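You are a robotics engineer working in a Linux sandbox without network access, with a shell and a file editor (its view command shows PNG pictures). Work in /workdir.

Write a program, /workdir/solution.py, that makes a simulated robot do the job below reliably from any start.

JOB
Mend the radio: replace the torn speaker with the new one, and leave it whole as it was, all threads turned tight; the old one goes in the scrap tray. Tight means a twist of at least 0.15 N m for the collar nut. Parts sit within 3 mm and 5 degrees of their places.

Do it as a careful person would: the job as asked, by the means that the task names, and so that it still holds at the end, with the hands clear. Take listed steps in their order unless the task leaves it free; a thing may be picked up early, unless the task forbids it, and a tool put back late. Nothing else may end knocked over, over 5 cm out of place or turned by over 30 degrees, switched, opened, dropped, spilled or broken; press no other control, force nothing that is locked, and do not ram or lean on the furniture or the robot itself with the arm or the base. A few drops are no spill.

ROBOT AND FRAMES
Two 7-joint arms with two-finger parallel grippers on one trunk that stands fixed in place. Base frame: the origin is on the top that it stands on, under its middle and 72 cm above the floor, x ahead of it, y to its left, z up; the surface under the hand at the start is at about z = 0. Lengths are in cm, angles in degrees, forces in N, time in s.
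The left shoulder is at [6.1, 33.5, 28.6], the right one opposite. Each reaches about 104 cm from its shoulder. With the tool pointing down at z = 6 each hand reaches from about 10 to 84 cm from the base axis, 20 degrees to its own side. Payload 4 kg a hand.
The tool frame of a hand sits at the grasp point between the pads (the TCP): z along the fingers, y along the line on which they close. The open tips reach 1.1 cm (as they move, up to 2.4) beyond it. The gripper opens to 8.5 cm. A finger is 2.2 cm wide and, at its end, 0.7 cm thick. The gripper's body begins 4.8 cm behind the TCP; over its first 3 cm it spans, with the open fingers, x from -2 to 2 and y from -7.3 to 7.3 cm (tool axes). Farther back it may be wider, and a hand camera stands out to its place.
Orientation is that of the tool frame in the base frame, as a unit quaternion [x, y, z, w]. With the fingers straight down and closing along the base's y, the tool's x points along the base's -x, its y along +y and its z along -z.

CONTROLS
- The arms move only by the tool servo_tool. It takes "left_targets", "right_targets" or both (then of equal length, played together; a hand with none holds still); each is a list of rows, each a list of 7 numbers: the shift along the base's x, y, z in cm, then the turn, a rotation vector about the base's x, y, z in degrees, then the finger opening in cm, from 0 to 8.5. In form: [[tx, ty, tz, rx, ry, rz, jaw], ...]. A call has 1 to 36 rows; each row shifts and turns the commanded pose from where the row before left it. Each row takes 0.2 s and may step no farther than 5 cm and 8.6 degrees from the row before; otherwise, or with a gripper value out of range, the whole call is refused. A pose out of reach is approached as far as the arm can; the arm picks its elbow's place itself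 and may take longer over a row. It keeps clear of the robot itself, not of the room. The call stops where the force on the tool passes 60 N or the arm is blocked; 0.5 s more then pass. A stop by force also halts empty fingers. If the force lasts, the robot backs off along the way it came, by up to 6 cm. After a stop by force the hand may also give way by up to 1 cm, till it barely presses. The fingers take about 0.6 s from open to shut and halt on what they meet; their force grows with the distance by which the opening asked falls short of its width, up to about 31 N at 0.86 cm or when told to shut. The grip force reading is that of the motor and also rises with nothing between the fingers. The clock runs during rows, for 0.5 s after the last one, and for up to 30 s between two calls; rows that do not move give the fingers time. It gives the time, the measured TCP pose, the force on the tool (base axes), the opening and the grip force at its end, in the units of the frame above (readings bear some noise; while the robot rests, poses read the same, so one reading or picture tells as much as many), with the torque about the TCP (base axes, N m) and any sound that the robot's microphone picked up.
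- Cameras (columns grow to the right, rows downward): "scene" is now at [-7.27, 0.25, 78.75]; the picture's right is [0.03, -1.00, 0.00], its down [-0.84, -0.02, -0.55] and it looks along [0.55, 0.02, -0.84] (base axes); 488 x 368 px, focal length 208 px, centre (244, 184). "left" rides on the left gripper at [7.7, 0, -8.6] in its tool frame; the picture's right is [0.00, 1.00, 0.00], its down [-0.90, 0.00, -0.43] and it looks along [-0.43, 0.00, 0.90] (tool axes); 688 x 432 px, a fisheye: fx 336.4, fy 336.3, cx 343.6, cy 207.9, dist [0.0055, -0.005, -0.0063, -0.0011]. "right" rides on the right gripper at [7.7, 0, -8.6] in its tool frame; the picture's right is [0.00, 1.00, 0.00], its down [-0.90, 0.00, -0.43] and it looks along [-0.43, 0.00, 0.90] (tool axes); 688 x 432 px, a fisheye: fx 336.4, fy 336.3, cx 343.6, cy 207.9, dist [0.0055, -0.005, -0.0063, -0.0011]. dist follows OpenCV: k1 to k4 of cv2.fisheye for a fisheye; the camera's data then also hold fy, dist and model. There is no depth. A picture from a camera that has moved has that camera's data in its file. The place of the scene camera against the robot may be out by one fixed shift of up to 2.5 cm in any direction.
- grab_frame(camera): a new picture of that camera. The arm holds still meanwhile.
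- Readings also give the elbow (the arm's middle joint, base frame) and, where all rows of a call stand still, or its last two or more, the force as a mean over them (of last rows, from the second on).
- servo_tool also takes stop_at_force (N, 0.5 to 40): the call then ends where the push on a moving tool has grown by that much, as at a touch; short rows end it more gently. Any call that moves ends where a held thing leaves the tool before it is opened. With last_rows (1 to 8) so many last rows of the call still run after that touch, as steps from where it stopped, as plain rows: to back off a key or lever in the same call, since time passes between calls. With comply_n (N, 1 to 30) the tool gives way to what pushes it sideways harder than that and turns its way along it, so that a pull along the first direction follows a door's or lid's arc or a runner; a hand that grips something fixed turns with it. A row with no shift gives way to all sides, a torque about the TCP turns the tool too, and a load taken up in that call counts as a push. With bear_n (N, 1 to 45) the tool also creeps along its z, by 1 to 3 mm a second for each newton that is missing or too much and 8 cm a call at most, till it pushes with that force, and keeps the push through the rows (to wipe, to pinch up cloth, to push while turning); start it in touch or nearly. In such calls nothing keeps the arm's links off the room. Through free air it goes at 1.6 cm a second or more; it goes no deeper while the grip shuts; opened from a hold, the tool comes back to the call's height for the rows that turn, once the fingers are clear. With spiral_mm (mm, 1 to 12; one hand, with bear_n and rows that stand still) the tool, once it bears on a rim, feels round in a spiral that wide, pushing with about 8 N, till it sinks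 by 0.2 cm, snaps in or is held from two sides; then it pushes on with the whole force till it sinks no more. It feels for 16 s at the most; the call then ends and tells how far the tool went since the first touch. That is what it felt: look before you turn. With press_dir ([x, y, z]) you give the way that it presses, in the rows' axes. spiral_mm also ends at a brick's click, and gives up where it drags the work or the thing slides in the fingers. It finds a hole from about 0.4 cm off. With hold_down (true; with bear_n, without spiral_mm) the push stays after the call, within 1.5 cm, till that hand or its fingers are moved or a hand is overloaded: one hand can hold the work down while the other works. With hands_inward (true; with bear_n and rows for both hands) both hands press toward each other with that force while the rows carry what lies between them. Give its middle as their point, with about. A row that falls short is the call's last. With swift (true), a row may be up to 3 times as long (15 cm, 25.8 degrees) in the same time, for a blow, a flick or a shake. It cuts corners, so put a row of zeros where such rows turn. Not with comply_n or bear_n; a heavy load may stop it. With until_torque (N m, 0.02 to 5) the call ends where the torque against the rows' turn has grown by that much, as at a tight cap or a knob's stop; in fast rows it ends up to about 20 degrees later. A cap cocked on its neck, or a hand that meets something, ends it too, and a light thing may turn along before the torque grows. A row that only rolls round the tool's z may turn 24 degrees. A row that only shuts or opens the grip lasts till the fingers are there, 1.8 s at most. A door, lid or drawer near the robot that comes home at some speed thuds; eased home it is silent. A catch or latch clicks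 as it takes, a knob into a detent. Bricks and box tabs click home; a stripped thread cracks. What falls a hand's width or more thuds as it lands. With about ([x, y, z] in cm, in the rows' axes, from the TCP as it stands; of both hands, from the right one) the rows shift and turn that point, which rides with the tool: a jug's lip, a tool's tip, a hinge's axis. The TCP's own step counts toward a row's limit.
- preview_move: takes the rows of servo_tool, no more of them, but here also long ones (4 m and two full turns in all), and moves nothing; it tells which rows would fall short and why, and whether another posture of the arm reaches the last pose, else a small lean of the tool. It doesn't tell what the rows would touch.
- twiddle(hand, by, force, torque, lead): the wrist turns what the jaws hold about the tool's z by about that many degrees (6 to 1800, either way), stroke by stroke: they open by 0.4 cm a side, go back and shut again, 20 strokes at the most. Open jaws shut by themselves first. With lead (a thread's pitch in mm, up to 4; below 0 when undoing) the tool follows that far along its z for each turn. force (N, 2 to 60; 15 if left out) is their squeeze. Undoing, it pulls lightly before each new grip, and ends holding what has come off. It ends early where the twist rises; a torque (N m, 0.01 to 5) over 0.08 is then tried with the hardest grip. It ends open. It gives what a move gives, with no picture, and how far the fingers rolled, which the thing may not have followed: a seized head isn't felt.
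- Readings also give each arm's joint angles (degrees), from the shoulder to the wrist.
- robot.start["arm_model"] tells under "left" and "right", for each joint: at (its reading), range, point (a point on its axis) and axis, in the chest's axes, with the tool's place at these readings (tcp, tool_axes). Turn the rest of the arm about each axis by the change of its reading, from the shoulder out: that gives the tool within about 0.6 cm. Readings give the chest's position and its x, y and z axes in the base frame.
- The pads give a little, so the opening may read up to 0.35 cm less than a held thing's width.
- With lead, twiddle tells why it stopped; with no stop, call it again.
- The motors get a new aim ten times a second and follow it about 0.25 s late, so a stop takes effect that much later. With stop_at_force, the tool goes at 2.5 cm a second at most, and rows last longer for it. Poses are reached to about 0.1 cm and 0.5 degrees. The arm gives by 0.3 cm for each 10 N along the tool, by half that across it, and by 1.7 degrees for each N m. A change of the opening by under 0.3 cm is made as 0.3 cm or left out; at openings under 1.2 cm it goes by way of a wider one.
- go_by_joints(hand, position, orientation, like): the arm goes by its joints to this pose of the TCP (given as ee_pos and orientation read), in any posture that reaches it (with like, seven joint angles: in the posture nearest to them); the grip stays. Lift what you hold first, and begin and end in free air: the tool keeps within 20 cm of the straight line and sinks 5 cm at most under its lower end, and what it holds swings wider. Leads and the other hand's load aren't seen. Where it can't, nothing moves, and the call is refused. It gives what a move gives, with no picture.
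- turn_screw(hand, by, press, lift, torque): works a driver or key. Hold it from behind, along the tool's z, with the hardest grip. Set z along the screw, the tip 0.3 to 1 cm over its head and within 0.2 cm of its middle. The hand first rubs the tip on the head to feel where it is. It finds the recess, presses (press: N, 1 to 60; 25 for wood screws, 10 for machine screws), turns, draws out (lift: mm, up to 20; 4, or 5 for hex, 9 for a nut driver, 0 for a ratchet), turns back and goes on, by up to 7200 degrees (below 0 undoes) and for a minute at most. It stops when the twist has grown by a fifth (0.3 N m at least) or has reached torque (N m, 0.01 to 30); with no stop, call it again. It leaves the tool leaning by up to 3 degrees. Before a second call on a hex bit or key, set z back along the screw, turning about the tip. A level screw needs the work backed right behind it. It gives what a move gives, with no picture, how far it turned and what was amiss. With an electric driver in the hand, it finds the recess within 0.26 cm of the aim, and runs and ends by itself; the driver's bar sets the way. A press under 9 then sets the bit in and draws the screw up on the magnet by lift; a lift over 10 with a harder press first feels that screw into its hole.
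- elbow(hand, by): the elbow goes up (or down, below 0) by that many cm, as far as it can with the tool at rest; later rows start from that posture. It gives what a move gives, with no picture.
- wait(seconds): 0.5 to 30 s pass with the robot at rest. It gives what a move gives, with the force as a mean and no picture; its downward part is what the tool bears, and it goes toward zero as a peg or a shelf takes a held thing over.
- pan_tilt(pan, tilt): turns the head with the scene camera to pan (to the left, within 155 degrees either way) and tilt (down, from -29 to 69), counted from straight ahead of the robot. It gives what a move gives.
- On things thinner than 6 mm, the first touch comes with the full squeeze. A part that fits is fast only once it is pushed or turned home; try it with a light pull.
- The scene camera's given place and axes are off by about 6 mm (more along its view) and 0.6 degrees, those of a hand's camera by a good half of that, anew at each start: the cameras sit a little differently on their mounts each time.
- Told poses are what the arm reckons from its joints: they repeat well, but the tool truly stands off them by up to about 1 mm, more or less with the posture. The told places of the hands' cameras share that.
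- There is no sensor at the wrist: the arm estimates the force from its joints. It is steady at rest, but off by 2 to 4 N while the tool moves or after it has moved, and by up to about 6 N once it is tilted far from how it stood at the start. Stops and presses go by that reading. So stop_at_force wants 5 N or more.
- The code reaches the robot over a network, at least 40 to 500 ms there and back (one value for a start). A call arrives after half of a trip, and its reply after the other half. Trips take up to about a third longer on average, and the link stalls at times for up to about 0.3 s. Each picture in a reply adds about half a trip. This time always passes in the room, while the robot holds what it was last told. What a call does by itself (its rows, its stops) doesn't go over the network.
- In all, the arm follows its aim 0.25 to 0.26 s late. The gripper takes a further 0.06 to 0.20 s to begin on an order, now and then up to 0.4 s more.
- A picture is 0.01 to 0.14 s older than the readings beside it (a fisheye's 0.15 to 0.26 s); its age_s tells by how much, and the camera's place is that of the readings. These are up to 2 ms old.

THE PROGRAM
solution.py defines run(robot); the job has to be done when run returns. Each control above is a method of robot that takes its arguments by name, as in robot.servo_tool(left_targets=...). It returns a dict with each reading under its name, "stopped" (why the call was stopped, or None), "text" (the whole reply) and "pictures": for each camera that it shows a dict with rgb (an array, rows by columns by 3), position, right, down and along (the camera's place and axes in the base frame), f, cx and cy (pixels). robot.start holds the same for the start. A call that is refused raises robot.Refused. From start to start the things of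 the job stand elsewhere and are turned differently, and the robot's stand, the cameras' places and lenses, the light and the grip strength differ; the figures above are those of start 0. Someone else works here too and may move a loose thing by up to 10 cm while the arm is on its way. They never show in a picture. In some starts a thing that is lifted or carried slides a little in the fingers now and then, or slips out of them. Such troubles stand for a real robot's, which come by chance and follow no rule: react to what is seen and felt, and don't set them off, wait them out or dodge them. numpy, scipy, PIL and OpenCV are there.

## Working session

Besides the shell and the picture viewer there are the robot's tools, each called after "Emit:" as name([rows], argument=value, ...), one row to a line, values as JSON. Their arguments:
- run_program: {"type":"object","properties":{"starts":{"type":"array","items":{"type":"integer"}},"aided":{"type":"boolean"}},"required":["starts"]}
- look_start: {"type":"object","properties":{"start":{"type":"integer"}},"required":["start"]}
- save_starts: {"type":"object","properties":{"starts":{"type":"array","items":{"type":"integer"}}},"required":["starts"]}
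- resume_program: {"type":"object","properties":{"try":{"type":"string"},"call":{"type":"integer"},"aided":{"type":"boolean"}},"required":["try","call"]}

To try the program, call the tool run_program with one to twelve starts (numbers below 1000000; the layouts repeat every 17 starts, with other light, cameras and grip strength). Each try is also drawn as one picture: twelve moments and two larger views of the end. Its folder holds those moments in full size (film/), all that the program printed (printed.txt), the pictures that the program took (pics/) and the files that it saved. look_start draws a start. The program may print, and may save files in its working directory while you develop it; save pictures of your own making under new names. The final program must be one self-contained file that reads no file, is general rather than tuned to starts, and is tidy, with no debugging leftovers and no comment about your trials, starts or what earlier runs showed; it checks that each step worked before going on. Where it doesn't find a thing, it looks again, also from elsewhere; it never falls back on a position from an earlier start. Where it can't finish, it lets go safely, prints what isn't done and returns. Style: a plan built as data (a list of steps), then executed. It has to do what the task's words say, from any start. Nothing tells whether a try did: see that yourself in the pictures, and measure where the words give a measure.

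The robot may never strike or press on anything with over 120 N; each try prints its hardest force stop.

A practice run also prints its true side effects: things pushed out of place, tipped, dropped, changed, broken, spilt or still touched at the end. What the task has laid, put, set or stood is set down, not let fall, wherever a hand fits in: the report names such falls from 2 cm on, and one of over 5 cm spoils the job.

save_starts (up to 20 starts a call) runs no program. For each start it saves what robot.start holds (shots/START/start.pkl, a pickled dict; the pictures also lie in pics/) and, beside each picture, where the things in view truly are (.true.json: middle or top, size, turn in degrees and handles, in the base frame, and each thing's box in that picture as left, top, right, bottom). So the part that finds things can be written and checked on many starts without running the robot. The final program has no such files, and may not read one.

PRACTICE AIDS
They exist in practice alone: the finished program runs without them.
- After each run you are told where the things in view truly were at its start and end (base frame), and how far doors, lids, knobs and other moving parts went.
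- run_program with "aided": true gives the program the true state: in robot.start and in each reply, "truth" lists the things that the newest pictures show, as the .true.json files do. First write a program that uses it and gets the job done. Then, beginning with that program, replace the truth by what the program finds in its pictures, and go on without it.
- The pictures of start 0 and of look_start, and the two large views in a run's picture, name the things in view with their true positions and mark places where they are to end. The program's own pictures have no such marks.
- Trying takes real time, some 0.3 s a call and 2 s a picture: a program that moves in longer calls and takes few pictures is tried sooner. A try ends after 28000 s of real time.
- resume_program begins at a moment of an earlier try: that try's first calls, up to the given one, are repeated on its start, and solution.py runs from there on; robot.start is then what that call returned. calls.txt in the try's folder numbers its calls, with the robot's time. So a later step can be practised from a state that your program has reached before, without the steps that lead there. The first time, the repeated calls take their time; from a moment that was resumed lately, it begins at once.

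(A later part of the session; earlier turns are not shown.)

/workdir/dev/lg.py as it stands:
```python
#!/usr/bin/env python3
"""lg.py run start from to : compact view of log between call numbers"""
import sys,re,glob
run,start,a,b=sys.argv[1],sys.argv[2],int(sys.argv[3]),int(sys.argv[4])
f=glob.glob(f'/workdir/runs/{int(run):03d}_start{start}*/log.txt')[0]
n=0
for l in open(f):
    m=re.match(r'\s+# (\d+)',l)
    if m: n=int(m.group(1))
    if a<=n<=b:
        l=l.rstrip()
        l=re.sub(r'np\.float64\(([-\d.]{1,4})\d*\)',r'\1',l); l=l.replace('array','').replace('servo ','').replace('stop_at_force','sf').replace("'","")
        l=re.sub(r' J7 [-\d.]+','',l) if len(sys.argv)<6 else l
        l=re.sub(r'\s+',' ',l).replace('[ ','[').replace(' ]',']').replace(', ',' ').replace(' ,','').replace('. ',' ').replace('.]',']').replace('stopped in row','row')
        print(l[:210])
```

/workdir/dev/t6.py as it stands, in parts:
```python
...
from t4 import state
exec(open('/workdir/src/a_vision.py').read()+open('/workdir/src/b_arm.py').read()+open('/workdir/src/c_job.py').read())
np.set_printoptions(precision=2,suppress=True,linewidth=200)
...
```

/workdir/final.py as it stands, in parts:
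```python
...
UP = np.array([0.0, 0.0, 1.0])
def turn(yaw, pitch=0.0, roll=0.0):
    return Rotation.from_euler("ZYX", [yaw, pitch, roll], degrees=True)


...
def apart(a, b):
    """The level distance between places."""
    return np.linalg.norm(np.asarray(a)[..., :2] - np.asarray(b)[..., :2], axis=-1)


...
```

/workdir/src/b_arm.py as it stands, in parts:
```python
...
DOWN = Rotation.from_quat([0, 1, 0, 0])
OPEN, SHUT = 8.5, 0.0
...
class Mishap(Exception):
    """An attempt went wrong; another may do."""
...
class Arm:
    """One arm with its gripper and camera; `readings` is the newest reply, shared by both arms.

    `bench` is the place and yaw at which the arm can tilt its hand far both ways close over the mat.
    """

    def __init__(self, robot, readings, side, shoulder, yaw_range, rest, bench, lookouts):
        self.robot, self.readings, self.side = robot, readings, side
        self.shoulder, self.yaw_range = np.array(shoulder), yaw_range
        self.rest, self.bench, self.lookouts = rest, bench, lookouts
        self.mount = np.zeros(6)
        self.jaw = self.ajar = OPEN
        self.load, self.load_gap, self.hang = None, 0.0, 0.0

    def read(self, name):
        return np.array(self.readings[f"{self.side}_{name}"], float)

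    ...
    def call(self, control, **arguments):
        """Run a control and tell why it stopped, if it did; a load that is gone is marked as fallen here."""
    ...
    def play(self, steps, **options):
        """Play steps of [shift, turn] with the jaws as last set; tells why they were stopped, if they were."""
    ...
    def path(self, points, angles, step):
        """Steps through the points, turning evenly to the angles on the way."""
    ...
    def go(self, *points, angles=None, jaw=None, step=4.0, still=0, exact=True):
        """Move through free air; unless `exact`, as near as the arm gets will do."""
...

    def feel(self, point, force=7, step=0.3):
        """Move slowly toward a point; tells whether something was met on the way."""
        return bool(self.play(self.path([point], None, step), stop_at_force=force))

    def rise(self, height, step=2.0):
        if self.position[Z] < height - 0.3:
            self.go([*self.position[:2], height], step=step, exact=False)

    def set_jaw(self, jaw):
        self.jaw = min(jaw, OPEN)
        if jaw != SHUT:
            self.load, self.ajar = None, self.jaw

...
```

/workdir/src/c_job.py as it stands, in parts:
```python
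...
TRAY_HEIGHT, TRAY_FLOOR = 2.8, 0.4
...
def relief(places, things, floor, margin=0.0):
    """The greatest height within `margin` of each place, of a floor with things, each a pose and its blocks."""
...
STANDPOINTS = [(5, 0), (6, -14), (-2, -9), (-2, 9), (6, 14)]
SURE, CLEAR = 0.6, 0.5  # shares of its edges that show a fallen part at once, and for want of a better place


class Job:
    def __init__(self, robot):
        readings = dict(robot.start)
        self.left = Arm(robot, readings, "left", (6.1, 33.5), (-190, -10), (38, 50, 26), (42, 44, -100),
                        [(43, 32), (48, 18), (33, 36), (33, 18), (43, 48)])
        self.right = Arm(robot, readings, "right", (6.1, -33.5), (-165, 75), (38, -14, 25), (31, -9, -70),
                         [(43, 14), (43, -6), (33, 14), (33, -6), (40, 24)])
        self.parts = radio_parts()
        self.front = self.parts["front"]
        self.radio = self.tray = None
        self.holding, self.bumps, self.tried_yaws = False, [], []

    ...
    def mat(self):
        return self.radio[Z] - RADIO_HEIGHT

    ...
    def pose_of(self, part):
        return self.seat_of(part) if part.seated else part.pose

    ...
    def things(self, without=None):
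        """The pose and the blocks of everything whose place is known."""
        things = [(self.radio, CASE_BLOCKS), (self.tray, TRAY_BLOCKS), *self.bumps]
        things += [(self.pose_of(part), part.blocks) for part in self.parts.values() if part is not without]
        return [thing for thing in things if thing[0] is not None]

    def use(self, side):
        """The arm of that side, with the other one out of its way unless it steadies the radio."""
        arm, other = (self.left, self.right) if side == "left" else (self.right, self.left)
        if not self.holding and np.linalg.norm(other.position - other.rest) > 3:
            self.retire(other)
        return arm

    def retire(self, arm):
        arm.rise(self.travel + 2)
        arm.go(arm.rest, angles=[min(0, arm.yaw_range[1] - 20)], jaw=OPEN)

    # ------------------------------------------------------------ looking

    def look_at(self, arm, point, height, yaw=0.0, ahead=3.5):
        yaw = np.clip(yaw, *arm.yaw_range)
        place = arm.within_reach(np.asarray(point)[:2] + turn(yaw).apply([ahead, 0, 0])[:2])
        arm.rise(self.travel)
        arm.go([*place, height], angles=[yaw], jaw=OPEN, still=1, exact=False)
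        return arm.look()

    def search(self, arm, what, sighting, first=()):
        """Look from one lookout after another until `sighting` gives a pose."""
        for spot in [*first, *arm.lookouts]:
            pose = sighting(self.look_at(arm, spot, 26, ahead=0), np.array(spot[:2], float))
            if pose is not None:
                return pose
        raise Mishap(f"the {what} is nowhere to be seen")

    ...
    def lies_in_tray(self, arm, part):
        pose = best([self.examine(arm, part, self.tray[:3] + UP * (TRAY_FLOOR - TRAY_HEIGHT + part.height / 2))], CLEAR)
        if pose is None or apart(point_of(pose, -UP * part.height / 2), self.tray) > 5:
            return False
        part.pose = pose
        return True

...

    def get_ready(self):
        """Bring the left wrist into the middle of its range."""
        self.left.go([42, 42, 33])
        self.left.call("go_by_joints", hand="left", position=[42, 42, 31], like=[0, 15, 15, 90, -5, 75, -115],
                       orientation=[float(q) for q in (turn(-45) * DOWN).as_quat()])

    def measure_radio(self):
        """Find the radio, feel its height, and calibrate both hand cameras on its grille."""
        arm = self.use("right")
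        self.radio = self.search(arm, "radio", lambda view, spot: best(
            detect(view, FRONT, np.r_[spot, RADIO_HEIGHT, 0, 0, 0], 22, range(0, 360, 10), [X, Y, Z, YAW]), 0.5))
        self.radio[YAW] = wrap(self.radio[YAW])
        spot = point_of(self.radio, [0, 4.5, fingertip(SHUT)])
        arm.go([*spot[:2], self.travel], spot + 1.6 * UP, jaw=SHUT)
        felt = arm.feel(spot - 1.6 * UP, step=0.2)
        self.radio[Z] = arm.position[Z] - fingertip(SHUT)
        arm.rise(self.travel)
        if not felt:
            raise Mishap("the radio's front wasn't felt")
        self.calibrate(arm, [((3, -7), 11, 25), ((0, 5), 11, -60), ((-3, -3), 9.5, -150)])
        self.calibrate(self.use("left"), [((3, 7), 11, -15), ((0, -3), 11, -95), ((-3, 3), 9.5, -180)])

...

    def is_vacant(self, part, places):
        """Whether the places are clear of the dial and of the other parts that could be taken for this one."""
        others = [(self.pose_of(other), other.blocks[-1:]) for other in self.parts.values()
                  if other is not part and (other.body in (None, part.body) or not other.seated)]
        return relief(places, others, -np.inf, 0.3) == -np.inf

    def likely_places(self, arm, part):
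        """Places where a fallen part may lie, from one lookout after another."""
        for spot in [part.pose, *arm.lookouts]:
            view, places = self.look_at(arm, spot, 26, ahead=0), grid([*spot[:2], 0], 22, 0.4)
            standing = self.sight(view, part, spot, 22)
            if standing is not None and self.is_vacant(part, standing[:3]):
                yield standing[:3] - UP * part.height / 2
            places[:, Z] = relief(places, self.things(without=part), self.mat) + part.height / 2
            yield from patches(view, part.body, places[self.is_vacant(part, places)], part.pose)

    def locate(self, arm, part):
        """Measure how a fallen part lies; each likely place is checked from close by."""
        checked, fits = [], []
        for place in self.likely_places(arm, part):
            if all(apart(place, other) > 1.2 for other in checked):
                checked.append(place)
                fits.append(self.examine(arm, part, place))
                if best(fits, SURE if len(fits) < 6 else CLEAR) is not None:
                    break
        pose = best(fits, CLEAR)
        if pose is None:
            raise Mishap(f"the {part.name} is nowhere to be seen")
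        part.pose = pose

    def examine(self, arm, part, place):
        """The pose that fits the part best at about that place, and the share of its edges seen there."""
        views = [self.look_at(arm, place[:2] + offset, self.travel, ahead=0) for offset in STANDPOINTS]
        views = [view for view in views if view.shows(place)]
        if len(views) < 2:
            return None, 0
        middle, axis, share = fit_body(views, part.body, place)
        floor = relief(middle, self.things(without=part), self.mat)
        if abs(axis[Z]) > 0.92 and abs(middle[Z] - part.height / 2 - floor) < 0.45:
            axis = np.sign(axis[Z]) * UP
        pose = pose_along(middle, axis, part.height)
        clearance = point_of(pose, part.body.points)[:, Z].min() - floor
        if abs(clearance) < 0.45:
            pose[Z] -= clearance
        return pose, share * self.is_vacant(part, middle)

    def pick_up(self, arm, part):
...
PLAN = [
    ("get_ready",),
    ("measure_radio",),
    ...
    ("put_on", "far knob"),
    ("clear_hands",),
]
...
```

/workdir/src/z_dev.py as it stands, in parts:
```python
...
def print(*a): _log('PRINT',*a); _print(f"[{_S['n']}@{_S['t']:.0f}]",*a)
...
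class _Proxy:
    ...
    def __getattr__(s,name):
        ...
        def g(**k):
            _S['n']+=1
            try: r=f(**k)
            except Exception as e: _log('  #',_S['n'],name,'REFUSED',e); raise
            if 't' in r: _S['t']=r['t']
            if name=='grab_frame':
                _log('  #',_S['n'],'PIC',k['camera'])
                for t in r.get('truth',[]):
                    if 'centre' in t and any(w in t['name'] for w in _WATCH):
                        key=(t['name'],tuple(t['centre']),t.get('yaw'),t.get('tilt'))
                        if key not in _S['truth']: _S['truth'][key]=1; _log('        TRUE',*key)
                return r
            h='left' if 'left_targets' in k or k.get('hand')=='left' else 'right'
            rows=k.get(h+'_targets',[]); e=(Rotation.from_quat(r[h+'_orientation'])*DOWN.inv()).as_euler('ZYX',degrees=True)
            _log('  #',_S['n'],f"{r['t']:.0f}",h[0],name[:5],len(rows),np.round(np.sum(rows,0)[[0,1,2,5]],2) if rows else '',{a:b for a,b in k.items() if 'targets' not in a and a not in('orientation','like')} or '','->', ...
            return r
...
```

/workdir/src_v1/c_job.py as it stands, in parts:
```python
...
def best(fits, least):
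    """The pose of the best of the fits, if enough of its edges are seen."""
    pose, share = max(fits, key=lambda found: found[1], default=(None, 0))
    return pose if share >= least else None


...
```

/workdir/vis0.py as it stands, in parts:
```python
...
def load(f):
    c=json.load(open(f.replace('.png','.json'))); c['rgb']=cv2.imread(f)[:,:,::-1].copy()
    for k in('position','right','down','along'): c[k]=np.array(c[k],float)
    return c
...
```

```bash
cd /workdir; for s in 24 25 26 27 28 29; do echo "=== $s"; python3 dev/ev.py 26 $s | cut -c1-330 | awk -v s=$s 's==27 && NR>8 {next} {print}'; done
```

```text
=== 24

119 DROP near nut take_off T(31.9 4.2 1.8 0) T(44.7 11.3 6.8 0) ex125[32.0 4.2 1.7 8 s0.79]
208 DROP far nut take_off T(44.3 1.8 1.8 180) ex214[44.3 1.8 1.9 180 s0.72] PICK_UP224
228 !! take off far nut: the fingers ran into something at the far nut ex231[44.3 1.8 1.8 180 s0.69] PICK_UP241 T(31.0 -9.0 1.8 180) ex256[31.1 -9.0 1.9 172 s0.73] TIP266 T(29.8 -9.6 2.5 90) ex282[29.8 -9.6 2.5 88 s0.70] TIP292 T(30.1 -10.0 1.8 0) ex308[30.1 -10.0 1.7 0 s0.83]
365 DROP ring take_off 0.85 T(48.5 3.1 1.7 0) ex369[48.5 3.0 1.7 0 s0.78]
395 scrap
411 DROP torn speaker scrap
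412 scrap T(40.0 18.4 3.9 52) ex414[50.8 -15.2 3.0 70 s0.40] ex426[40.0 18.4 4.0 52 s0.67] PICK_UP436 ex448 T(46.8 -14.1 3.5 58)[46.9 -14.2 3.4 57 s0.73]
475 DROP new speaker put_on T(43.6 29.4 2.7 0) ex479[43.7 29.3 2.6 0 s0.83] PICK_UP489 T(41.8 44.1 2.7 0) ex504[42.0 44.0 2.6 0 s0.83]
570 DROP front put_on 0.75 FETCH_FRONT571 T(38.7 21.0 6.5 0)
631 DROP near nut put_on T(29.6 7.7 1.8 180) ex637[29.7 7.6 1.8 180 s0.75] PICK_UP647 T(31.1 -9.0 1.8 180) ex663[31.1 -9.0 1.9 180 s0.74] TIP673 T(31.3 -9.1 2.5 90) ex689[31.3 -9.2 2.5 89 s0.72] TIP699 T(31.4 -9.5 1.8 0) ex714[31.5 -9.6 1.8 0 s0.83]
888 !! The radio is mended.
=== 25

48 DROP near knob take_off T(39.7 -5.7 2.4 90) ex53[39.6 -5.7 2.2 90 s0.74] PICK_UP63 T(31.2 -9.1 2.4 90) ex77[31.1 -9.2 2.3 91 s0.79] TIP87 T(30.9 -8.6 2.2 0) ex102[30.9 -8.6 2.1 0 s0.85]
120 !! take off near knob: the fingers missed the near knob
270 DROP far nut take_off T(43.4 9.5 6.8 0) ex275[43.4 9.5 6.7 0 s0.77] PICK_UP285 T(31.0 -9.0 1.8 0) ex301[30.9 -8.9 1.6 0 s0.83]
359 scrap
373 DROP torn speaker scrap
374 scrap T(42.0 10.1 5.5 89) ex376[50.9 -15.1 2.4 69 s0.42] ex388[41.9 10.2 5.4 87 s0.61] PICK_UP398
406 !! scrap torn speaker: the fingers missed the torn speaker
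407 scrap T(42.4 10.2 5.4 84) ex410[50.6 -14.8 2.8 67 s0.37] ex422[42.3 10.2 5.4 84 s0.60] ex432[41.7 21.6 1.2 24 s0.38] ex442[31.5 21.4 3.0 61 s0.34] ex454[39.8 11.6 8.1 49 s0.32] ex464[42.4 10.2 5.4 85 s0.65] PICK_UP474 ex487 T(45.8 -14.4 3.5 59)[45.8 -14.3 3.4 57 s0.75]
554 DROP front put_on 0.29 FETCH_FRONT555 T(31.8 21.0 4.2 25)
611 DROP near nut put_on T(33.8 -0.1 1.8 180) T(36.2 -1.1 1.8 0) ex617[33.7 -0.0 1.7 180 s0.75] PICK_UP627 T(31.1 -8.9 1.8 180) ex641[31.0 -9.0 1.7 180 s0.75] TIP651 T(31.2 -9.1 2.5 90) ex665[31.1 -9.1 2.4 89 s0.73] TIP675 T(31.3 -9.4 1.8 0) ex689[31.2 -9.3 1.7 0 s0.82]
840 DROP near knob put_on T(29.1 10.7 2.2 0) ex845[47.2 18.1 3.0 63 s0.52] ex855[50.3 -9.1 2.1 57 s0.50] ex865[29.1 10.7 2.0 0 s0.86]
912 DROP far knob put_on T(39.6 11.1 8.6 0) T(43.7 2.3 2.4 90) ex917[43.7 2.4 2.2 87 s0.78] PICK_UP927 T(30.6 -9.1 2.4 90) ex941[30.5 -9.1 2.2 90 s0.80] TIP951 T(30.7 -9.6 2.2 0) ex965[30.6 -9.5 2.0 0 s0.85]
1005 !! The radio is mended.
=== 26

63 DROP far knob take_off T(30.4 10.1 2.2 0) T(43.5 6.6 2.2 0) ex69[43.6 6.6 2.2 0 s0.76] PICK_UP79 T(31.4 -8.8 2.2 0) ex93[31.5 -8.8 2.1 0 s0.84]
179 DROP near nut take_off T(33.1 5.1 1.8 0) T(44.8 11.3 6.8 0) ex185[33.1 5.2 1.7 0 s0.81]
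271 DROP far nut take_off T(39.8 1.9 1.8 180) ex277[39.9 1.9 1.8 180 s0.74] PICK_UP287 T(31.0 -9.0 1.8 180) ex302[31.1 -9.0 1.8 180 s0.75] TIP312 T(31.1 -9.1 2.5 90) ex326[31.2 -9.1 2.5 88 s0.72] TIP336 T(31.2 -9.3 1.8 0) ex350[31.3 -9.2 1.8 0 s0.82]
403 DROP ring take_off 0.19 T(44.3 16.7 3.5 31) ex406[44.4 16.7 3.5 32 s0.69] PICK_UP416 T(32.5 -7.2 1.7 0) ex431[32.5 -7.1 1.8 0 s0.78]
458 scrap
473 DROP torn speaker scrap
474 scrap T(36.7 -5.9 2.7 180) ex477[50.6 -15.2 3.5 68 s0.39] ex489[36.8 -5.8 2.6 180 s0.81] PICK_UP499 ex511 T(46.7 -13.0 3.1 180)[46.7 -12.9 3.1 180 s0.79]
580 DROP front put_on 0.42 FETCH_FRONT581 T(34.0 20.5 4.7 33)
697 DROP far nut put_on T(39.9 10.9 6.8 0) T(41.3 4.6 1.8 180) ex702[41.3 4.5 1.9 172 s0.73] PICK_UP712 T(31.0 -9.0 1.8 180) ex728[31.1 -8.9 1.9 172 s0.73] TIP738 T(31.1 -9.1 2.5 90) ex752[31.2 -9.1 2.3 87 s0.69] TIP762 T(31.2 -9.3 1.8 0) ex778[31.3 -9.3 1.8 0 s0.82]
870 DROP near knob put_on T(31.1 13.7 2.2 180) ex875[31.2 13.8 2.1 180 s0.78] PICK_UP885 T(31.1 -9.1 2.2 180) ex901[31.1 -9.0 2.1 180 s0.78] TIP911 T(31.4 -9.4 2.4 90) ex927[31.5 -9.3 2.3 90 s0.79] TIP937 T(31.6 -9.9 2.2 0) ex953[31.7 -9.9 2.1 0 s0.83]
1010 !! The radio is mended.
=== 27

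47 DROP near knob take_off T(30.6 10.2 2.2 0) ex52[46.9 14.7 2.1 76 s0.38] ex62[44.6 11.5 8.5 0 s0.78] ex72[47.2 19.2 2.7 65 s0.52] ex84[47.5 10.9 4.0 60 s0.41] ex94[56.3 5.9 0.9 122 s0.48] ex106[30.6 10.3 2.1 0 s0.84]
153 DROP far knob take_off T(45.7 3.9 2.4 90) ex159[45.6 4.0 2.4 91 s0.74] PICK_UP169 T(30.9 -9.2 2.3 90) ex185[31.0 -9.1 2.2 93 s0.79] TIP195 T(30.9 -8.8 2.2 0) ex211[30.9 -8.8 2.0 0 s0.85]
355 DROP far nut take_off T(42.0 2.2 1.8 0) ex361[42.0 2.4 1.8 0 s0.81] ex375[46.2 8.8 5.5 55 s0.39] ex387[30.6 3.1 1.8 8 s0.83] ex399[48.5 14.7 3.0 98 s0.33]
411 !! take off far nut: the far nut is nowhere to be seen ex413[42.0 2.4 1.8 8 s0.79] ex429[30.6 3.2 1.8 0 s0.84] ex441[48.9 14.4 1.4 80 s0.37] ex451[45.2 11.5 6.8 102 s0.29]
463 !! take off far nut: the far nut is nowhere to be seen ex465[42.0 2.4 1.8 8 s0.80] ex479[46.3 8.9 5.4 56 s0.35] ex491[30.6 3.1 1.8 0 s0.82] ex503[48.7 14.6 1.9 81 s0.37] ex513[45.3 11.6 7.0 78 s0.29]
525 !! take off far nut: the far nut is nowhere to be seen ex527[42.1 2.4 1.9 0 s0.79] ex541[44.7 11.5 7.5 84 s0.33] ex553[30.5 3.1 1.9 0 s0.83] ex565[48.6 14.7 2.8 99 s0.33]
577 !! take off far nut: the far nut is nowhere to be seen ex579[42.1 2.3 1.8 8 s0.80] ex595[30.5 3.1 1.8 0 s0.84] ex607[47.6 14.8 3.1 99 s0.38] ex617[30.5 3.1 1.8 0 s0.82]
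=== 28

47 DROP near knob take_off T(29.4 13.2 2.4 90) T(44.6 11.3 8.6 0) ex52[29.3 13.3 2.4 92 s0.78] PICK_UP62 T(30.9 -9.1 2.3 90) ex76[30.9 -9.0 2.3 90 s0.79] TIP86 T(30.8 -8.7 2.2 0) ex100[30.7 -8.6 2.2 0 s0.85]
199 DROP near nut take_off T(34.7 9.0 1.8 0) ex205[34.7 9.0 1.7 0 s0.82] PICK_UP215 T(30.9 -9.1 1.8 0) ex231[30.9 -9.0 1.7 0 s0.84]
317 DROP far nut take_off T(35.2 1.6 2.5 90) ex323[35.2 1.7 2.5 90 s0.68] PICK_UP333 T(31.0 -9.1 2.5 90) ex348[31.0 -9.0 2.4 89 s0.74] TIP358 T(31.1 -9.2 1.8 0) ex372[31.0 -9.0 1.7 0 s0.85]
410 DROP front take_off 0.46 FETCH_FRONT411 T(35.0 19.3 5.1 40)
454 DROP ring take_off 0.01 T(42.3 20.9 5.1 0) ex458[42.2 21.0 5.0 0 s0.85] PICK_UP468 T(31.1 -9.1 1.7 0) ex484[31.1 -9.0 1.6 0 s0.78]
509 scrap
524 DROP torn speaker scrap
525 scrap T(44.3 3.6 2.7 2) ex528[50.8 -15.4 2.8 70 s0.38] ex540[44.3 3.7 2.8 0 s0.75] PICK_UP550
554 !! scrap torn speaker: the fingers ran into something at the torn speaker
554 scrap ex557[51.0 -10.6 2.0 72 s0.38] ex569[44.3 3.8 2.6 0 s0.72] PICK_UP579 ex592 T(46.7 -12.9 3.1 0)[46.7 -12.8 3.0 0 s0.67]
620 DROP new speaker put_on T(50.2 32.8 2.7 180) ex624[50.2 32.9 2.6 180 s0.78] PICK_UP634 T(42.0 43.9 2.7 180) ex648[41.9 44.0 2.6 180 s0.80] TIP658 T(42.3 41.6 3.1 58) ex672[42.2 41.7 3.1 59 s0.74] TIP682 T(42.2 41.8 2.7 0) ex696[42.2 41.9 2.6 0 s0.82]
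743 DROP ring put_on 0.39 T(50.8 4.9 1.7 180) ex746[50.7 5.0 1.5 172 s0.69] PICK_UP756 T(31.0 -9.1 1.7 180) ex770[31.0 -9.0 1.6 180 s0.71] TIP780 T(31.0 -9.0 4.1 90) ex794[31.0 -8.8 4.0 90 s0.76] TIP804 T(31.0 -9.1 1.7 0) ex820[31.0 -9.0 1.6 0 s0.78]
866 DROP front put_on 0.25 FETCH_FRONT867 T(31.7 21.7 4.2 25)
873 !! put on front: the right arm didn't get there (out of reach) FETCH_FRONT873
879 !! put on front: the right arm didn't get there (out of reach) FETCH_FRONT879
885 !! put on front: the right arm didn't get there (out of reach) FETCH_FRONT885
891 !! put on front: the right arm didn't get there (out of reach) FETCH_FRONT891
897 !! put on front: the right arm didn't get there (out of reach) FETCH_FRONT897
903 !! put on front: the right arm didn't get there (out of reach) FETCH_FRONT903
909 !! put on front: the right arm didn't get there (out of reach)
911 !! Stopped: too many mishaps in one step. Not done: put on front; put on near nut; put on far nut; put on n
=== 29

178 DROP far nut take_off T(38.5 3.0 1.8 0) ex184[38.4 3.1 1.8 0 s0.81] PICK_UP194 T(31.0 -9.1 1.8 0) ex208[30.9 -9.0 1.8 0 s0.83]
263 DROP ring take_off 0.37 T(43.7 16.7 3.6 33) ex266[43.6 16.8 3.7 32 s0.70] PICK_UP276
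283 !! take off ring: the fingers missed the ring T(43.8 16.7 3.6 32) ex287[43.7 16.8 3.6 32 s0.73] PICK_UP297 T(31.9 -11.0 1.7 0) ex312[31.8 -10.9 1.8 0 s0.80]
337 scrap ex354 T(46.6 -13.0 3.1 0)[46.5 -12.9 3.1 0 s0.69]
380 DROP new speaker put_on T(42.6 27.9 3.2 63) ex384[42.7 27.7 2.9 48 s0.50] ex394[42.6 28.0 3.3 64 s0.71] PICK_UP404 T(42.2 42.7 3.1 58) ex418[42.2 42.8 3.1 59 s0.77] TIP428 T(42.3 42.8 2.7 0) ex442[42.3 42.9 2.6 0 s0.82]
487 DROP ring put_on 0.77 T(43.8 16.3 4.7 21) ex490[43.7 16.4 4.7 22 s0.79] PICK_UP500 T(30.7 -8.4 1.7 0) ex515[30.6 -8.4 1.7 0 s0.79]
708 DROP near knob put_on T(30.7 10.1 2.2 0) ex714[30.6 10.1 2.1 0 s0.83]
771 !! The radio is mended.
```

```bash
cd /workdir && python3 dev/lg.py 26 28 868 880 j | grep -v 'detect\|TRUE' | cut -c1-170; echo; python3 dev/lg.py 26 25 556 566 j | grep -v 'detect\|TRUE' | cut -c1-170; echo; python3 dev/lg.py 26 24 224 229 | grep -v 'detect' | cut -c1-190;  python3 dev/lg.py 26 28 550 554 | grep -v 'detect' | cut -c1-190; grep 'TRUE radio knob' runs/026_start27/log.txt | tail -3
```

```text
 # 868 1694 r 4 [0 0 11.29 0.23] -> [32.0 20.51 22.02] [-0.3 -0.2 -0.1] F [1.6 -0.4 -0.8] Tz 0.17 gap 8.51 0.1 J7 82.6
 # 869 PIC right
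 # 870 1698 r 3 [3.37 1.28 -2.84 0.49] -> [35.37 21.8 19.2] [0.3 -0 0.1] F [0.3 0.3 0.8] Tz 0.22 gap 8.51 0.0 J7 88.7
 # 871 PIC right
 = fit FRONT (([31.86 21.78 3.88 0.11 -25.67 -0.11]) 0.82)
> grasp front
 # 872 1700 r 4 [-5.67 -1.21 -5.52 -0.28] -> [32.02 21.06 15.89] [0.2 -15.3 0.3] F [1.8 -0.8 0.7] Tz 0.11 gap 3.04 0.1 J7 70.0
 # 873 1701 r 2 [-2.32 -0.47 -2.21 -0.23] -> [32.04 21.06 15.9] [0.2 -15.2 0.2] F [1.8 -0.8 0.6] Tz 0.11 gap 3.04 0.1 J7 70.2
PRINT put on front: the right arm didnt get there (out of reach)
> recover front
> steady_radio
> fetch_front front
> search front
 # 874 1703 r 4 [-0.18 0.72 10.1 -0.23] -> [31.88 21.47 21.7] [0.2 -6.5 -0.2] F [0.9 0.2 -1.6] Tz 0.21 gap 8.47 0.1 J7 80.2
 # 875 PIC right
 # 876 1706 r 3 [3.49 0.3 -2.52 -0.11] -> [35.44 21.72 19.05] [0.1 -0 0.5] F [0.7 0.2 -1.0] Tz 0.28 gap 8.47 0.0 J7 88.1
 # 877 PIC right
 = fit FRONT (([31.84 21.81 3.91 0.17 -25.57 -0.21]) 0.9)
> grasp front
 # 878 1709 r 4 [-5.75 -1.1 -5.37 -0.09] -> [32.24 21.13 16.16] [0 -14.5 -0.4] F [0.6 -0.1 -1.2] Tz 0.4 gap 3.04 0.0 J7 71.3
 # 879 1710 r 2 [-2.55 -0.51 -2.48 0.18] -> [32.24 21.13 16.15] [0 -14.5 -0.4] F [0.7 -0.1 -1.1] Tz 0.4 gap 3.04 0.1 J7 71.3
PRINT put on front: the right arm didnt get there (out of reach)
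> recover front
> steady_radio
> fetch_front front
> search front
 # 880 1712 r 4 [-0.4 0.68 9.85 -0] -> [31.94 21.52 21.6] [-0 -6.3 0.2] F [-0.2 -1.0 -1.9] Tz 0.13 gap 8.51 0.0 J7 79.9

 # 556 895 r 4 [0 0 11.22 0.34] -> [32.42 20.13 25.93] [-0.1 0 0.1] F [-0.5 -0.2 0.7] Tz -0.01 gap 8.53 0.0 J7 86.8
 # 557 PIC right
 # 558 898 r 3 [3.02 0.85 -6.81 -0.09] -> [35.42 20.93 19.11] [-0.2 0.1 -0.2] F [-0.5 -0.5 0.1] Tz 0.14 gap 8.53 0.0 J7 88.2
 # 559 PIC right
 = fit FRONT (([31.95 21.01 3.88 -0.36 -25.79 -0.01]) 0.9)
> grasp front
 # 560 900 r 4 [-5.65 -1.1 -5.49 -0.08] -> [29.9 19.8 13.62] [-0.5 -26 0.1] F [-1.6 -1.6 2.9] Tz 0.25 gap 3.04 0.0 J7 57.0
 # 561 902 r 10 [-0.13 0.03 -4.74 0] {sf: 12} -> [29.74 19.8 8.95] [-0.3 -25.8 -0] F [-1.7 -1.3 2.9] Tz 0.28 gap 3.04 0.0 J7 53.6
 # 562 904 r 2 [0.03 0.03 -0.57 -0] -> [29.77 19.87 8.33] [-0.3 -25.8 -0] F [-2.5 -1.2 3.5] Tz 0.23 gap 3.04 0.0 J7 53.2
 # 563 905 r 5 [1.04 -0.05 -2.11 0] {sf: 9} -> [30.74 19.8 6.3] [-0.3 -25.8 -0] F [-1.1 -1.3 3.8] Tz 0.28 gap 3.04 0.0 J7 52.9
 # 564 906 r 1 [0.07 0.02 -0.08 -0] -> [30.84 19.87 6.2] [-0.3 -25.8 -0] F [-1.7 -1.3 3.7] Tz 0.2 gap 3.04 0.1 J7 53.0
 # 565 907 r 1 [0 0 0 0] -> [30.83 19.86 6.19] [-0.2 -25.8 -0.1] F [-2.1 -1.7 4.2] Tz 0.22 gap 1.81 29.5 J7 53.0
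 # 566 911 r 17 [0 0 8.13 0] -> [30.84 19.78 14.34] [-0.3 -25.8 -0] F [-2.1 -1.5 0.9] Tz 0.01 gap 1.81 29.6 J7 59.0

 # 224 PIC right
 = fit_body (([44.31 1.78 1.85]) ([0.03 -0.01 -1]) 0.71)
> pick_up far nut
> grasp far nut
 # 225 434 r 4 [-5.77 -13.89 0.03 -0.11] -> [44.39 1.82 13.72] [0.2 -0.1 -0.3] F [1.1 -0.9 1.5] Tz -0.02 gap 3.99 0.1
 # 226 437 r 15 [-0.08 -0.04 -7.04 0] {sf: 12} -> [44.2 1.84 6.67] [0.1 0.1 0.1] F [1.2 -0.7 2.8] Tz 0.11 gap 3.99 0.1
 # 227 438 r 2 [0.11 -0.06 -0.49 -0.11] -> [44.31 1.79 6.22] [-0.3 -0.1 -0.3] F [0.4 0.1 2.5] Tz -0.04 gap 3.99 0.1
 # 228 440 r 5 [0 -0.01 -2.44 0] {sf: 9} -> [44.32 1.9 5.34] [-0.3 -0.1 -0.3] F [-0.1 -1.0 3.9] Tz 0.02 gap 3.99 0.1 STOP row 4 (right hand): the force on the tool changed by as much as was 
PRINT take off far nut: the fingers ran into something at the far nut
> recover far nut
> steady_radio
> locate far nut
 # 229 442 r 5 [0 0 8.33 0] -> [44.35 1.7 13.68] [-0.3 -0.1 -0.3] F [0.3 -2.1 -0.9] Tz -0.07 gap 3.99 0.1
 # 550 PIC right
 = fit_body (([44.31 3.72 2.75]) ([0.01 0.06 1]) 0.75)
> pick_up torn speaker
> grasp torn speaker
 # 551 1102 r 4 [-5.09 -12.54 -0.01 0] -> [44.26 3.81 13.74] [-0 -0.6 0.2] F [-0.2 0.6 1.1] Tz 0.23 gap 6.42 0.0
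 # 552 1106 r 13 [0.05 -0.09 -6.13 0] {sf: 12} -> [44.3 3.7 7.63] [0 -0.3 -0.1] F [1.1 1.9 0.7] Tz -0.07 gap 6.42 0.1
 # 553 1107 r 2 [0.01 0.02 -0.52 0] -> [44.34 3.74 7.16] [0.1 0.1 0.2] F [0.6 3.4 -0.8] Tz 0.15 gap 6.42 0.0
 # 554 1109 r 5 [-0.03 -0.02 -2.45 0] {sf: 9} -> [44.3 3.77 6.94] [0.1 -0.1 0.5] F [0.9 1.7 0.5] Tz 0.26 gap 6.42 0.2 STOP row 3 (right hand): the force on the tool changed by as much as was
PRINT scrap torn speaker: the fingers ran into something at the torn speaker
> scrap torn speaker
> steady_radio
> find_tray
> search scrap tray
        TRUE radio knob (41.9, 1.6, 2.1) -173.0 0
        TRUE radio knob (30.5, 10.0, 2.2) -96.0 0
        TRUE radio knob (42.3, -0.6, 2.2) -163.0 0
```

```bash
cd /workdir && ls runs/026_start28 runs/026_start28/film; sed -n '228p' runs/026_start24/calls.txt | cut -c1-600; grep -n '^ *87[23]\b' runs/026_start28/calls.txt | cut -c1-700; python3 - <<'E'
import json,glob
f=sorted(glob.glob('/workdir/runs/026_start28/pics/*.json'),key=lambda f:int(f.split('/')[-1].split('_')[0]))[-1]; print(f,json.load(open(f)).keys())
E
python3 dev/lg.py 26 28 820 867 j | grep '#.*->' | awk '{print $2}' | head -0; python3 dev/lg.py 26 28 780 867 j | grep '#.*->' | sed 's/.*# \([0-9]*\).*-> \(\[[^F]*\) F.*J7/\1 \2/' | cut -c1-62 | awk 'NR%2==0'
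```

```text
runs/026_start28:
calls.txt
film
film.png
log.txt
pics
printed.txt
solution.py
states.txt

runs/026_start28/film:
00_0s.png
01_68s.png
02_106s.png
03_183s.png
04_282s.png
05_400s.png
06_613s.png
07_800s.png
08_986s.png
09_1216s.png
10_1435s.png
11_1759s.png
228 439.8 s servo_tool
872:872 1699.9 s servo_tool
873:873 1701.0 s servo_tool
/workdir/runs/026_start28/pics/970_right.json dict_keys(['position', 'right', 'down', 'along', 'f', 'cx', 'cy', 'fy', 'dist', 'model', 'age_s'])
782 [30.39 -7.24 6.02] [-69.6 -31.1 -0.2] -7.6
784 [30.74 -8.46 3.42] [-70.3 -31.7 0.2] -10.1
786 [30.8 -8.36 3.56] [-70 -31.1 -0.2] -9.6
788 [31.69 -10.91 7.45] [-70.4 62.5 -0.2] 54.7
790 [31.71 -10.96 4.73] [-69.4 62.8 0.2] 58.1 STOP row 8 (righ
792 [31.71 -10.9 13.68] [-69.4 62.4 0.4] 50.6
795 [36.72 -9.02 13.63] [-0.1 0.2 -0.1] 76.1
799 [29.76 -17.97 13.65] [0 -0.3 0] 68.4
803 [37.79 5.04 13.67] [-0.1 0.2 -0] 78.4
806 [30.07 -6.48 7.7] [-68.7 -30.2 -0.2] -6.9
808 [30.1 -6.35 7.15] [-68.7 -29.6 0] -7.6
810 [30.49 -7.46 5.0] [-69.5 -29.8 0.5] -9.5
812 [30.47 -7.47 5.05] [-68.7 -30.1 -0.2] -8.4
814 [31.37 -9.89 6.18] [-68.4 60 0.6] 51.5
816 [31.37 -9.93 3.37] [-69.1 59.6 -0.5] 53.8 STOP row 6 (righ
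818 [31.35 -9.97 13.72] [-69.2 59.4 -0.3] 46.3
821 [36.01 -9.01 13.62] [0.1 0.2 0] 74.5
825 [29.06 -18.05 13.69] [-0.1 -0.2 0] 66.4
829 [37.02 4.96 13.74] [-0.1 -0.2 0.1] 76.5
833 [34.58 -9.02 13.75] [0.2 -0.3 -0] 73.1
836 [30.99 -9.03 6.12] [-14.9 0.2 -0.3] 48.5
838 [30.92 -9.0 3.27] [-14.9 0.3 0.3] 46.3
840 [31.08 -8.94 3.31] [-14.9 -0.3 0] 46.0
842 [41.91 21.1 8.77] [-14.9 0.1 -0.2] 79.3
845 [42.06 21.09 8.14] [-15.4 0.2 0.3] 78.5
847 [42.0 21.05 6.65] [-14.9 -0.4 -0.1] 78.4 STOP row 9 (right
849 [41.93 21.05 13.61] [-14.9 -0.5 0.1] 80.8
852 [45.43 17.09 16.14] [0.3 -0.2 -0.2] 99.7
856 [28.78 21.97 13.71] [-0.1 0.2 -0] 75.6
858 [28.7 22.04 7.04] [-0.1 -0.2 0] 73.0
860 [28.68 22.03 6.97] [0.3 0.1 0] 73.5
862 [28.71 21.97 4.57] [-0.2 0.1 -0] 72.4
864 [28.62 21.98 7.04] [-0.2 0.1 -0] 72.8
866 [32.03 20.57 13.25] [-0.2 0.1 -0] 78.7
```

View /workdir/runs/026_start28/film.png

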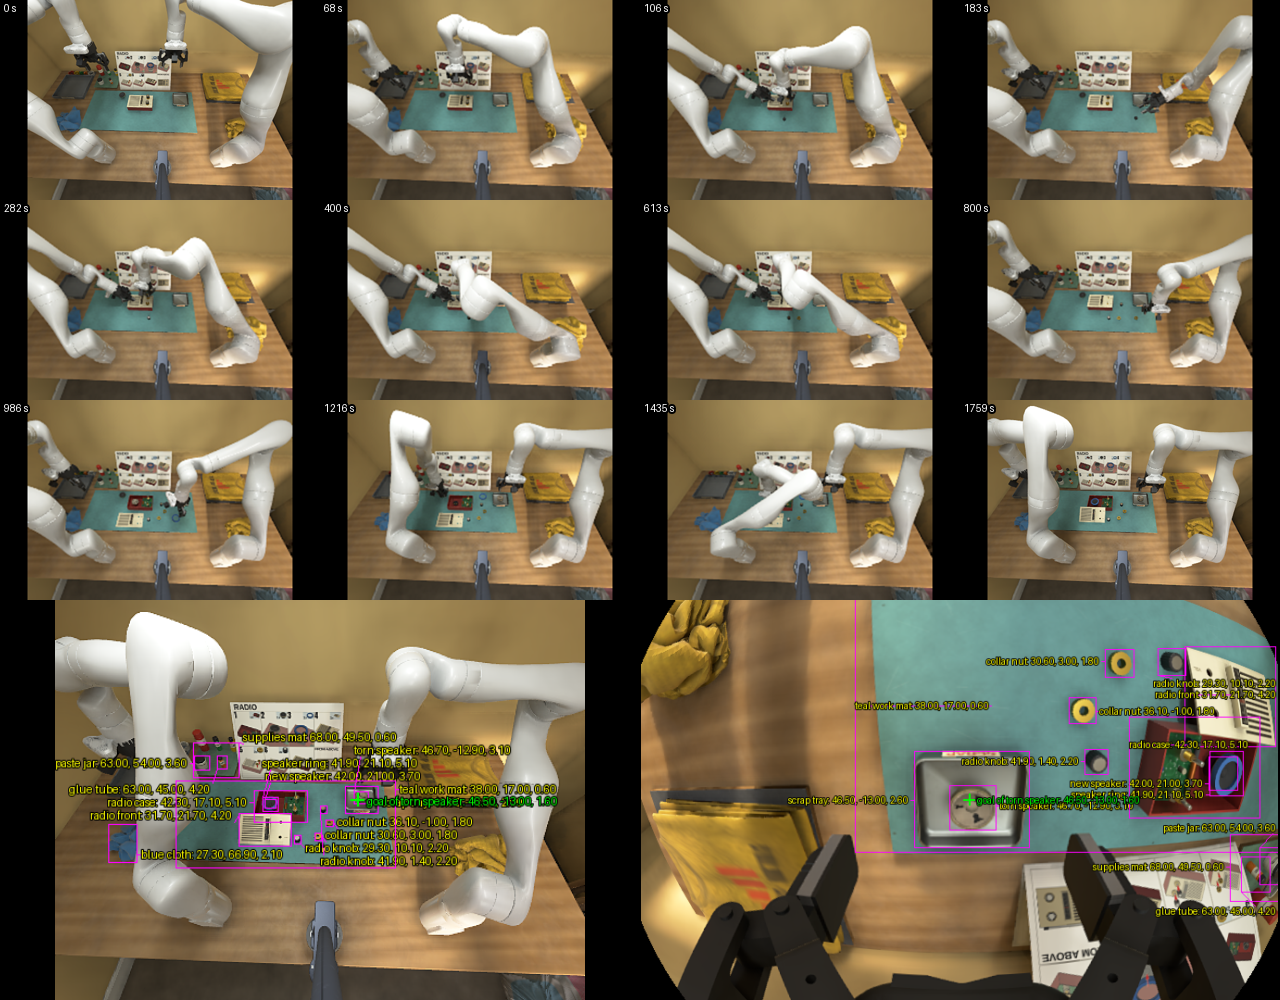

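```bash
cd /workdir && python3 - <<'E'
import pickle,glob
for f in sorted(glob.glob('shots/*/start.pkl'))[:17]:
    d=pickle.load(open(f,'rb')); print(f.split('/')[1],d['left_ee_pos'],d['left_joint angles'],d['right_ee_pos'],d['right_joint angles'])
E
python3 - <<'E'
def sub(a,b):
    global s
    assert s.count(a)==1,(a,s.count(a)); s=s.replace(a,b)
def rep(a,b,new):
    global s
    i=s.index(a); j=s.index(b,i); s=s[:i]+new+s[j:]
s=open('/workdir/src/b_arm.py').read()
sub('''    `bench` is the place and yaw at which the arm can tilt its hand far both ways close over the mat.
''','''    `rest` is a place and yaw out of the other arm's way, and `posture` has about the joint angles for it.
    `bench` is the place and yaw at which the arm can tilt its hand far both ways close over the mat.
''')
sub("yaw_range, rest, bench, lookouts):","yaw_range, rest, posture, bench, lookouts):")
sub("self.rest, self.bench, self.lookouts = rest, bench, lookouts","self.rest, self.posture, self.bench, self.lookouts = rest, posture, bench, lookouts")
rep("    def feel(self","    def rise(self",'''    def feel(self, point, force=7, step=0.3):
        """Move slowly toward a point; tells whether something was met on the way, twice at the same place."""
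        touch = np.inf
        while self.play(self.path([point], None, step), stop_at_force=force):
            distance = np.linalg.norm(self.position - point)
            if distance > touch - 0.3:
                return True
            touch = distance
        return touch < 0.3

''')
sub('''    def set_jaw(self''','''    def retire(self, height):
        """Rise to that height, then take the hand and the elbow out of the way."""
        *place, yaw = self.rest
        self.rise(height)
        self.go(place, angles=[yaw], jaw=OPEN, exact=False)
        self.call("go_by_joints", hand=self.side, position=place, like=self.posture,
                  orientation=(turn(yaw) * DOWN).as_quat().tolist())

    def set_jaw(self''')
open('/workdir/src/b_arm.py','w').write(s)
s=open('/workdir/src/c_job.py').read()
rep('        self.left = Arm(','        self.parts = radio','''        self.left = Arm(robot, readings, "left", shoulder=(6.1, 33.5), yaw_range=(-190, -10), rest=(38, 50, 26, -30),
                        posture=[-15, 10, 12, 100, 0, 70, -125], bench=(42, 44, -100),
                        lookouts=[(43, 32), (48, 18), (33, 36), (33, 18), (43, 48)])
        self.right = Arm(robot, readings, "right", shoulder=(6.1, -33.5), yaw_range=(-165, 75), rest=(38, -14, 25, 0),
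                         posture=[10, 15, -20, 100, 5, 70, 145], bench=(31, -9, -70),
                         lookouts=[(43, 14), (43, -6), (33, 14), (33, -6), (40, 24)])
''')
rep("    def retire(self, arm):","    # ------------------------------------------------------------ looking","")
sub("other.position - other.rest) > 3","other.position - other.rest[:3]) > 3")
import re
s=re.sub(r"self\.retire\(([\w.]+)\)",r"\1.retire(self.travel + 2)",s)
rep("    def get_ready(self):","    def measure_radio","")
sub('("get_ready",)','("clear_hands",)')
rep("    def is_vacant","    def likely_places",'''    def is_vacant(self, part, places):
        """Whether the places are clear of the other part that looks like this one."""
        twins = [(self.pose_of(other), other.blocks) for other in self.parts.values()
                 if other is not part and other.body is part.body]
        return relief(places, twins, -np.inf, 0.3) == -np.inf

''')
sub("""            places[:, Z] = relief(places, self.things(without=part), self.mat) + part.height / 2
""","""            places[:, Z] = relief(places, self.things(without=part), self.mat) + part.height / 2
""")
rep("        checked, fits = [], []","    def examine",'''        checked = []
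        for place in self.likely_places(arm, part):
            if all(apart(place, other) > 1.2 for other in checked):
                checked.append(place)
                pose = self.examine(arm, part, place)
                if pose is not None:
                    part.pose = pose
                    return
        raise Mishap(f"the {part.name} is nowhere to be seen")

''')
sub('''"""The pose that fits the part best at about that place, and the share of its edges seen there."""''','''"""The pose in which the part lies at about that place, or None if it isn't there."""''')
sub("            return None, 0\n","            return None\n")
sub('''        floor = relief(middle, self.things(without=part), self.mat)
''','''        if share < 0.55 or not self.is_vacant(part, middle):
            return None
        floor = relief(middle, self.things(without=part), self.mat)
''')
sub("        return pose, share * self.is_vacant(part, middle)\n","        return pose\n")
sub("pose = best([self.examine(arm, part, self.tray[:3] + UP * (TRAY_FLOOR - TRAY_HEIGHT + part.height / 2))], CLEAR)","pose = self.examine(arm, part, self.tray[:3] + UP * (TRAY_FLOOR - TRAY_HEIGHT + part.height / 2))")
rep("SURE, CLEAR","\n\nclass Job","")
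open('/workdir/src/c_job.py','w').write(s)
s=open('/workdir/src/z_dev.py').read()
sub("'J7',r[h+'_joint angles'][6],","'J7',r[h+'_joint angles'][6],(r[h+'_joint angles'],r[h+'_elbow']) if name=='go_by_joints' else '',")
open('/workdir/src/z_dev.py','w').write(s)
E
grep -n "retire\|STANDPOINTS =" -A1 src/c_job.py | head -30; grep -h "sf\|stop_at" runs/026_start26/log.txt | grep STOP | sed -n '1,3p' | cut -c1-300
```

```text
0 [45.63, 43.93, 30.29] [8.4, 15.6, 31.8, 90.9, -8.4, 75.9, -155.5] [53.58, -9.16, 28.59] [11.1, 34.9, -29.8, 66.3, 16.6, 82.8, 141.6]
1 [44.32, 44.37, 35.64] [-0.3, 11.9, 21.1, 84.5, -4.3, 84.4, -158.6] [37.56, -1.66, 36.37] [46.8, 18.0, 3.1, 74.3, -1.0, 87.7, 136.2]
10 [40.05, 36.76, 33.7] [112.5, -41.9, 70.1, 97.7, 39.3, 97.2, 137.4] [45.54, -6.39, 28.06] [20.3, 25.9, -21.3, 79.9, 9.4, 75.9, 138.1]
11 [47.95, 40.45, 34.41] [32.7, 23.1, 65.1, 82.7, -20.9, 87.2, -148.4] [45.32, -7.65, 32.62] [20.6, 23.1, -18.8, 75.2, 7.3, 82.9, 141.1]
12 [43.72, 40.03, 26.67] [114.5, -47.1, 80.7, 101.3, 46.3, 89.0, 140.8] [37.3, -5.09, 30.56] [33.4, 16.3, -10.9, 87.9, 3.1, 76.1, 135.3]
13 [43.69, 45.05, 35.14] [9.7, 12.0, 34.9, 86.6, -6.7, 83.3, -154.6] [37.5, -2.74, 33.21] [40.7, 17.5, -4.2, 80.9, 1.2, 81.6, 135.2]
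14 [42.7, 46.05, 36.07] [27.7, 15.2, 63.0, 86.5, -13.5, 86.4, -144.7] [37.65, -2.07, 27.26] [41.9, 20.1, -3.3, 88.3, 1.4, 71.5, 134.6]
15 [51.46, 39.28, 26.96] [23.9, 27.0, 49.5, 86.8, -21.0, 75.8, -152.4] [37.45, -3.69, 37.48] [43.8, 15.9, 1.4, 75.2, -0.4, 88.8, 137.5]
16 [54.14, 49.61, 26.74] [9.3, 34.8, 51.2, 76.4, -26.8, 81.1, -139.3] [37.28, -5.03, 35.08] [34.3, 15.3, -10.0, 80.8, 2.6, 84.3, 135.8]
2 [47.81, 40.61, 31.87] [32.5, 23.7, 64.3, 86.7, -21.4, 83.0, -147.5] [37.59, 0.1, 27.89] [45.6, 21.8, -0.7, 84.5, 0.1, 73.7, 133.5]
3 [42.47, 33.93, 34.24] [120.7, -42.4, 73.1, 93.5, 40.8, 98.6, 134.4] [45.28, -8.07, 28.2] [17.1, 24.5, -23.1, 82.0, 9.7, 75.4, 139.2]
4 [44.03, 44.64, 36.2] [29.2, 16.9, 63.9, 84.9, -15.4, 87.4, -145.6] [37.6, -0.12, 37.6] [47.4, 19.6, 2.1, 69.7, -0.7, 90.6, 134.6]
5 [41.91, 34.63, 31.17] [-59.6, 31.1, -88.6, 95.9, 31.3, 84.2, 147.7] [37.55, -2.15, 32.96] [41.5, 18.2, -3.9, 80.4, 1.2, 81.5, 134.6]
6 [47.31, 41.18, 36.59] [10.2, 15.3, 29.8, 79.3, -7.6, 87.3, -161.0] [37.56, -2.58, 36.44] [43.5, 17.2, -0.4, 75.4, 0.1, 87.4, 136.1]
7 [41.41, 35.2, 28.98] [-128.9, -44.7, -73.6, 99.9, -42.6, 94.2, -122.4] [37.63, -0.75, 31.46] [45.0, 19.9, -0.7, 80.7, 0.3, 79.4, 134.3]
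8 [41.96, 34.5, 34.11] [-59.0, 34.0, -94.9, 91.4, 33.9, 91.6, 144.0] [45.22, -8.21, 35.7] [21.1, 22.0, -17.4, 70.9, 6.4, 88.0, 142.4]
9 [40.86, 41.95, 37.35] [35.2, 8.1, 58.7, 89.0, -6.9, 86.7, -156.4] [45.28, -7.6, 36.72] [20.9, 22.7, -19.3, 68.2, 7.3, 90.2, 141.4]
90:STANDPOINTS = [(5, 0), (6, -14), (-2, -9), (-2, 9), (6, 14)]
91-
--
136:            other.retire(self.travel + 2)
137-        return arm
--
247:            self.left.retire(self.travel + 2)
248-        if wanted and not self.holding:
--
256:                arm.retire(self.travel + 2)
257-                raise Mishap("the left hand doesn't bear on the radio")
--
482:            arm.retire(self.travel + 2)
483-
  # 7 16 r servo 17 [-0.06 -0.06 -3.29  0.  ] {'stop_at_force': 7} -> [42.43, 21.67, 8.59] [-0.1  0.   0.2] F [-0.8, -1.8, 1.0] Tz 0.2 gap 0.0 35.1 J7 122.9  STOP stopped in row 10 (right hand): the force on the tool changed by as much as was asked; the commanded pose now 
  # 47 90 r servo 14 [ 0.01  0.02 -3.96  0.  ] {'stop_at_force': 7} -> [30.55, 10.06, 4.01] [-15.3   0.2  -0.1] F [0.0, -1.9, 0.8] Tz 0.12 gap 2.26 44.0 J7 107.2  STOP stopped in row 11 (right hand): the force on the tool changed by as much as was asked; the commanded pose now 
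  # 89 157 r servo 14 [ 0.02  0.03 -3.98  0.  ] {'stop_at_force': 7} -> [31.01, -9.0, 4.18] [-160.2    0.1   -0.3] F [-0.3, -3.5, 1.6] Tz 0.09 gap 2.29 43.8 J7 15.1  STOP stopped in row 11 (right hand): the force on the tool changed by as much as was asked; the commanded pose now 
```

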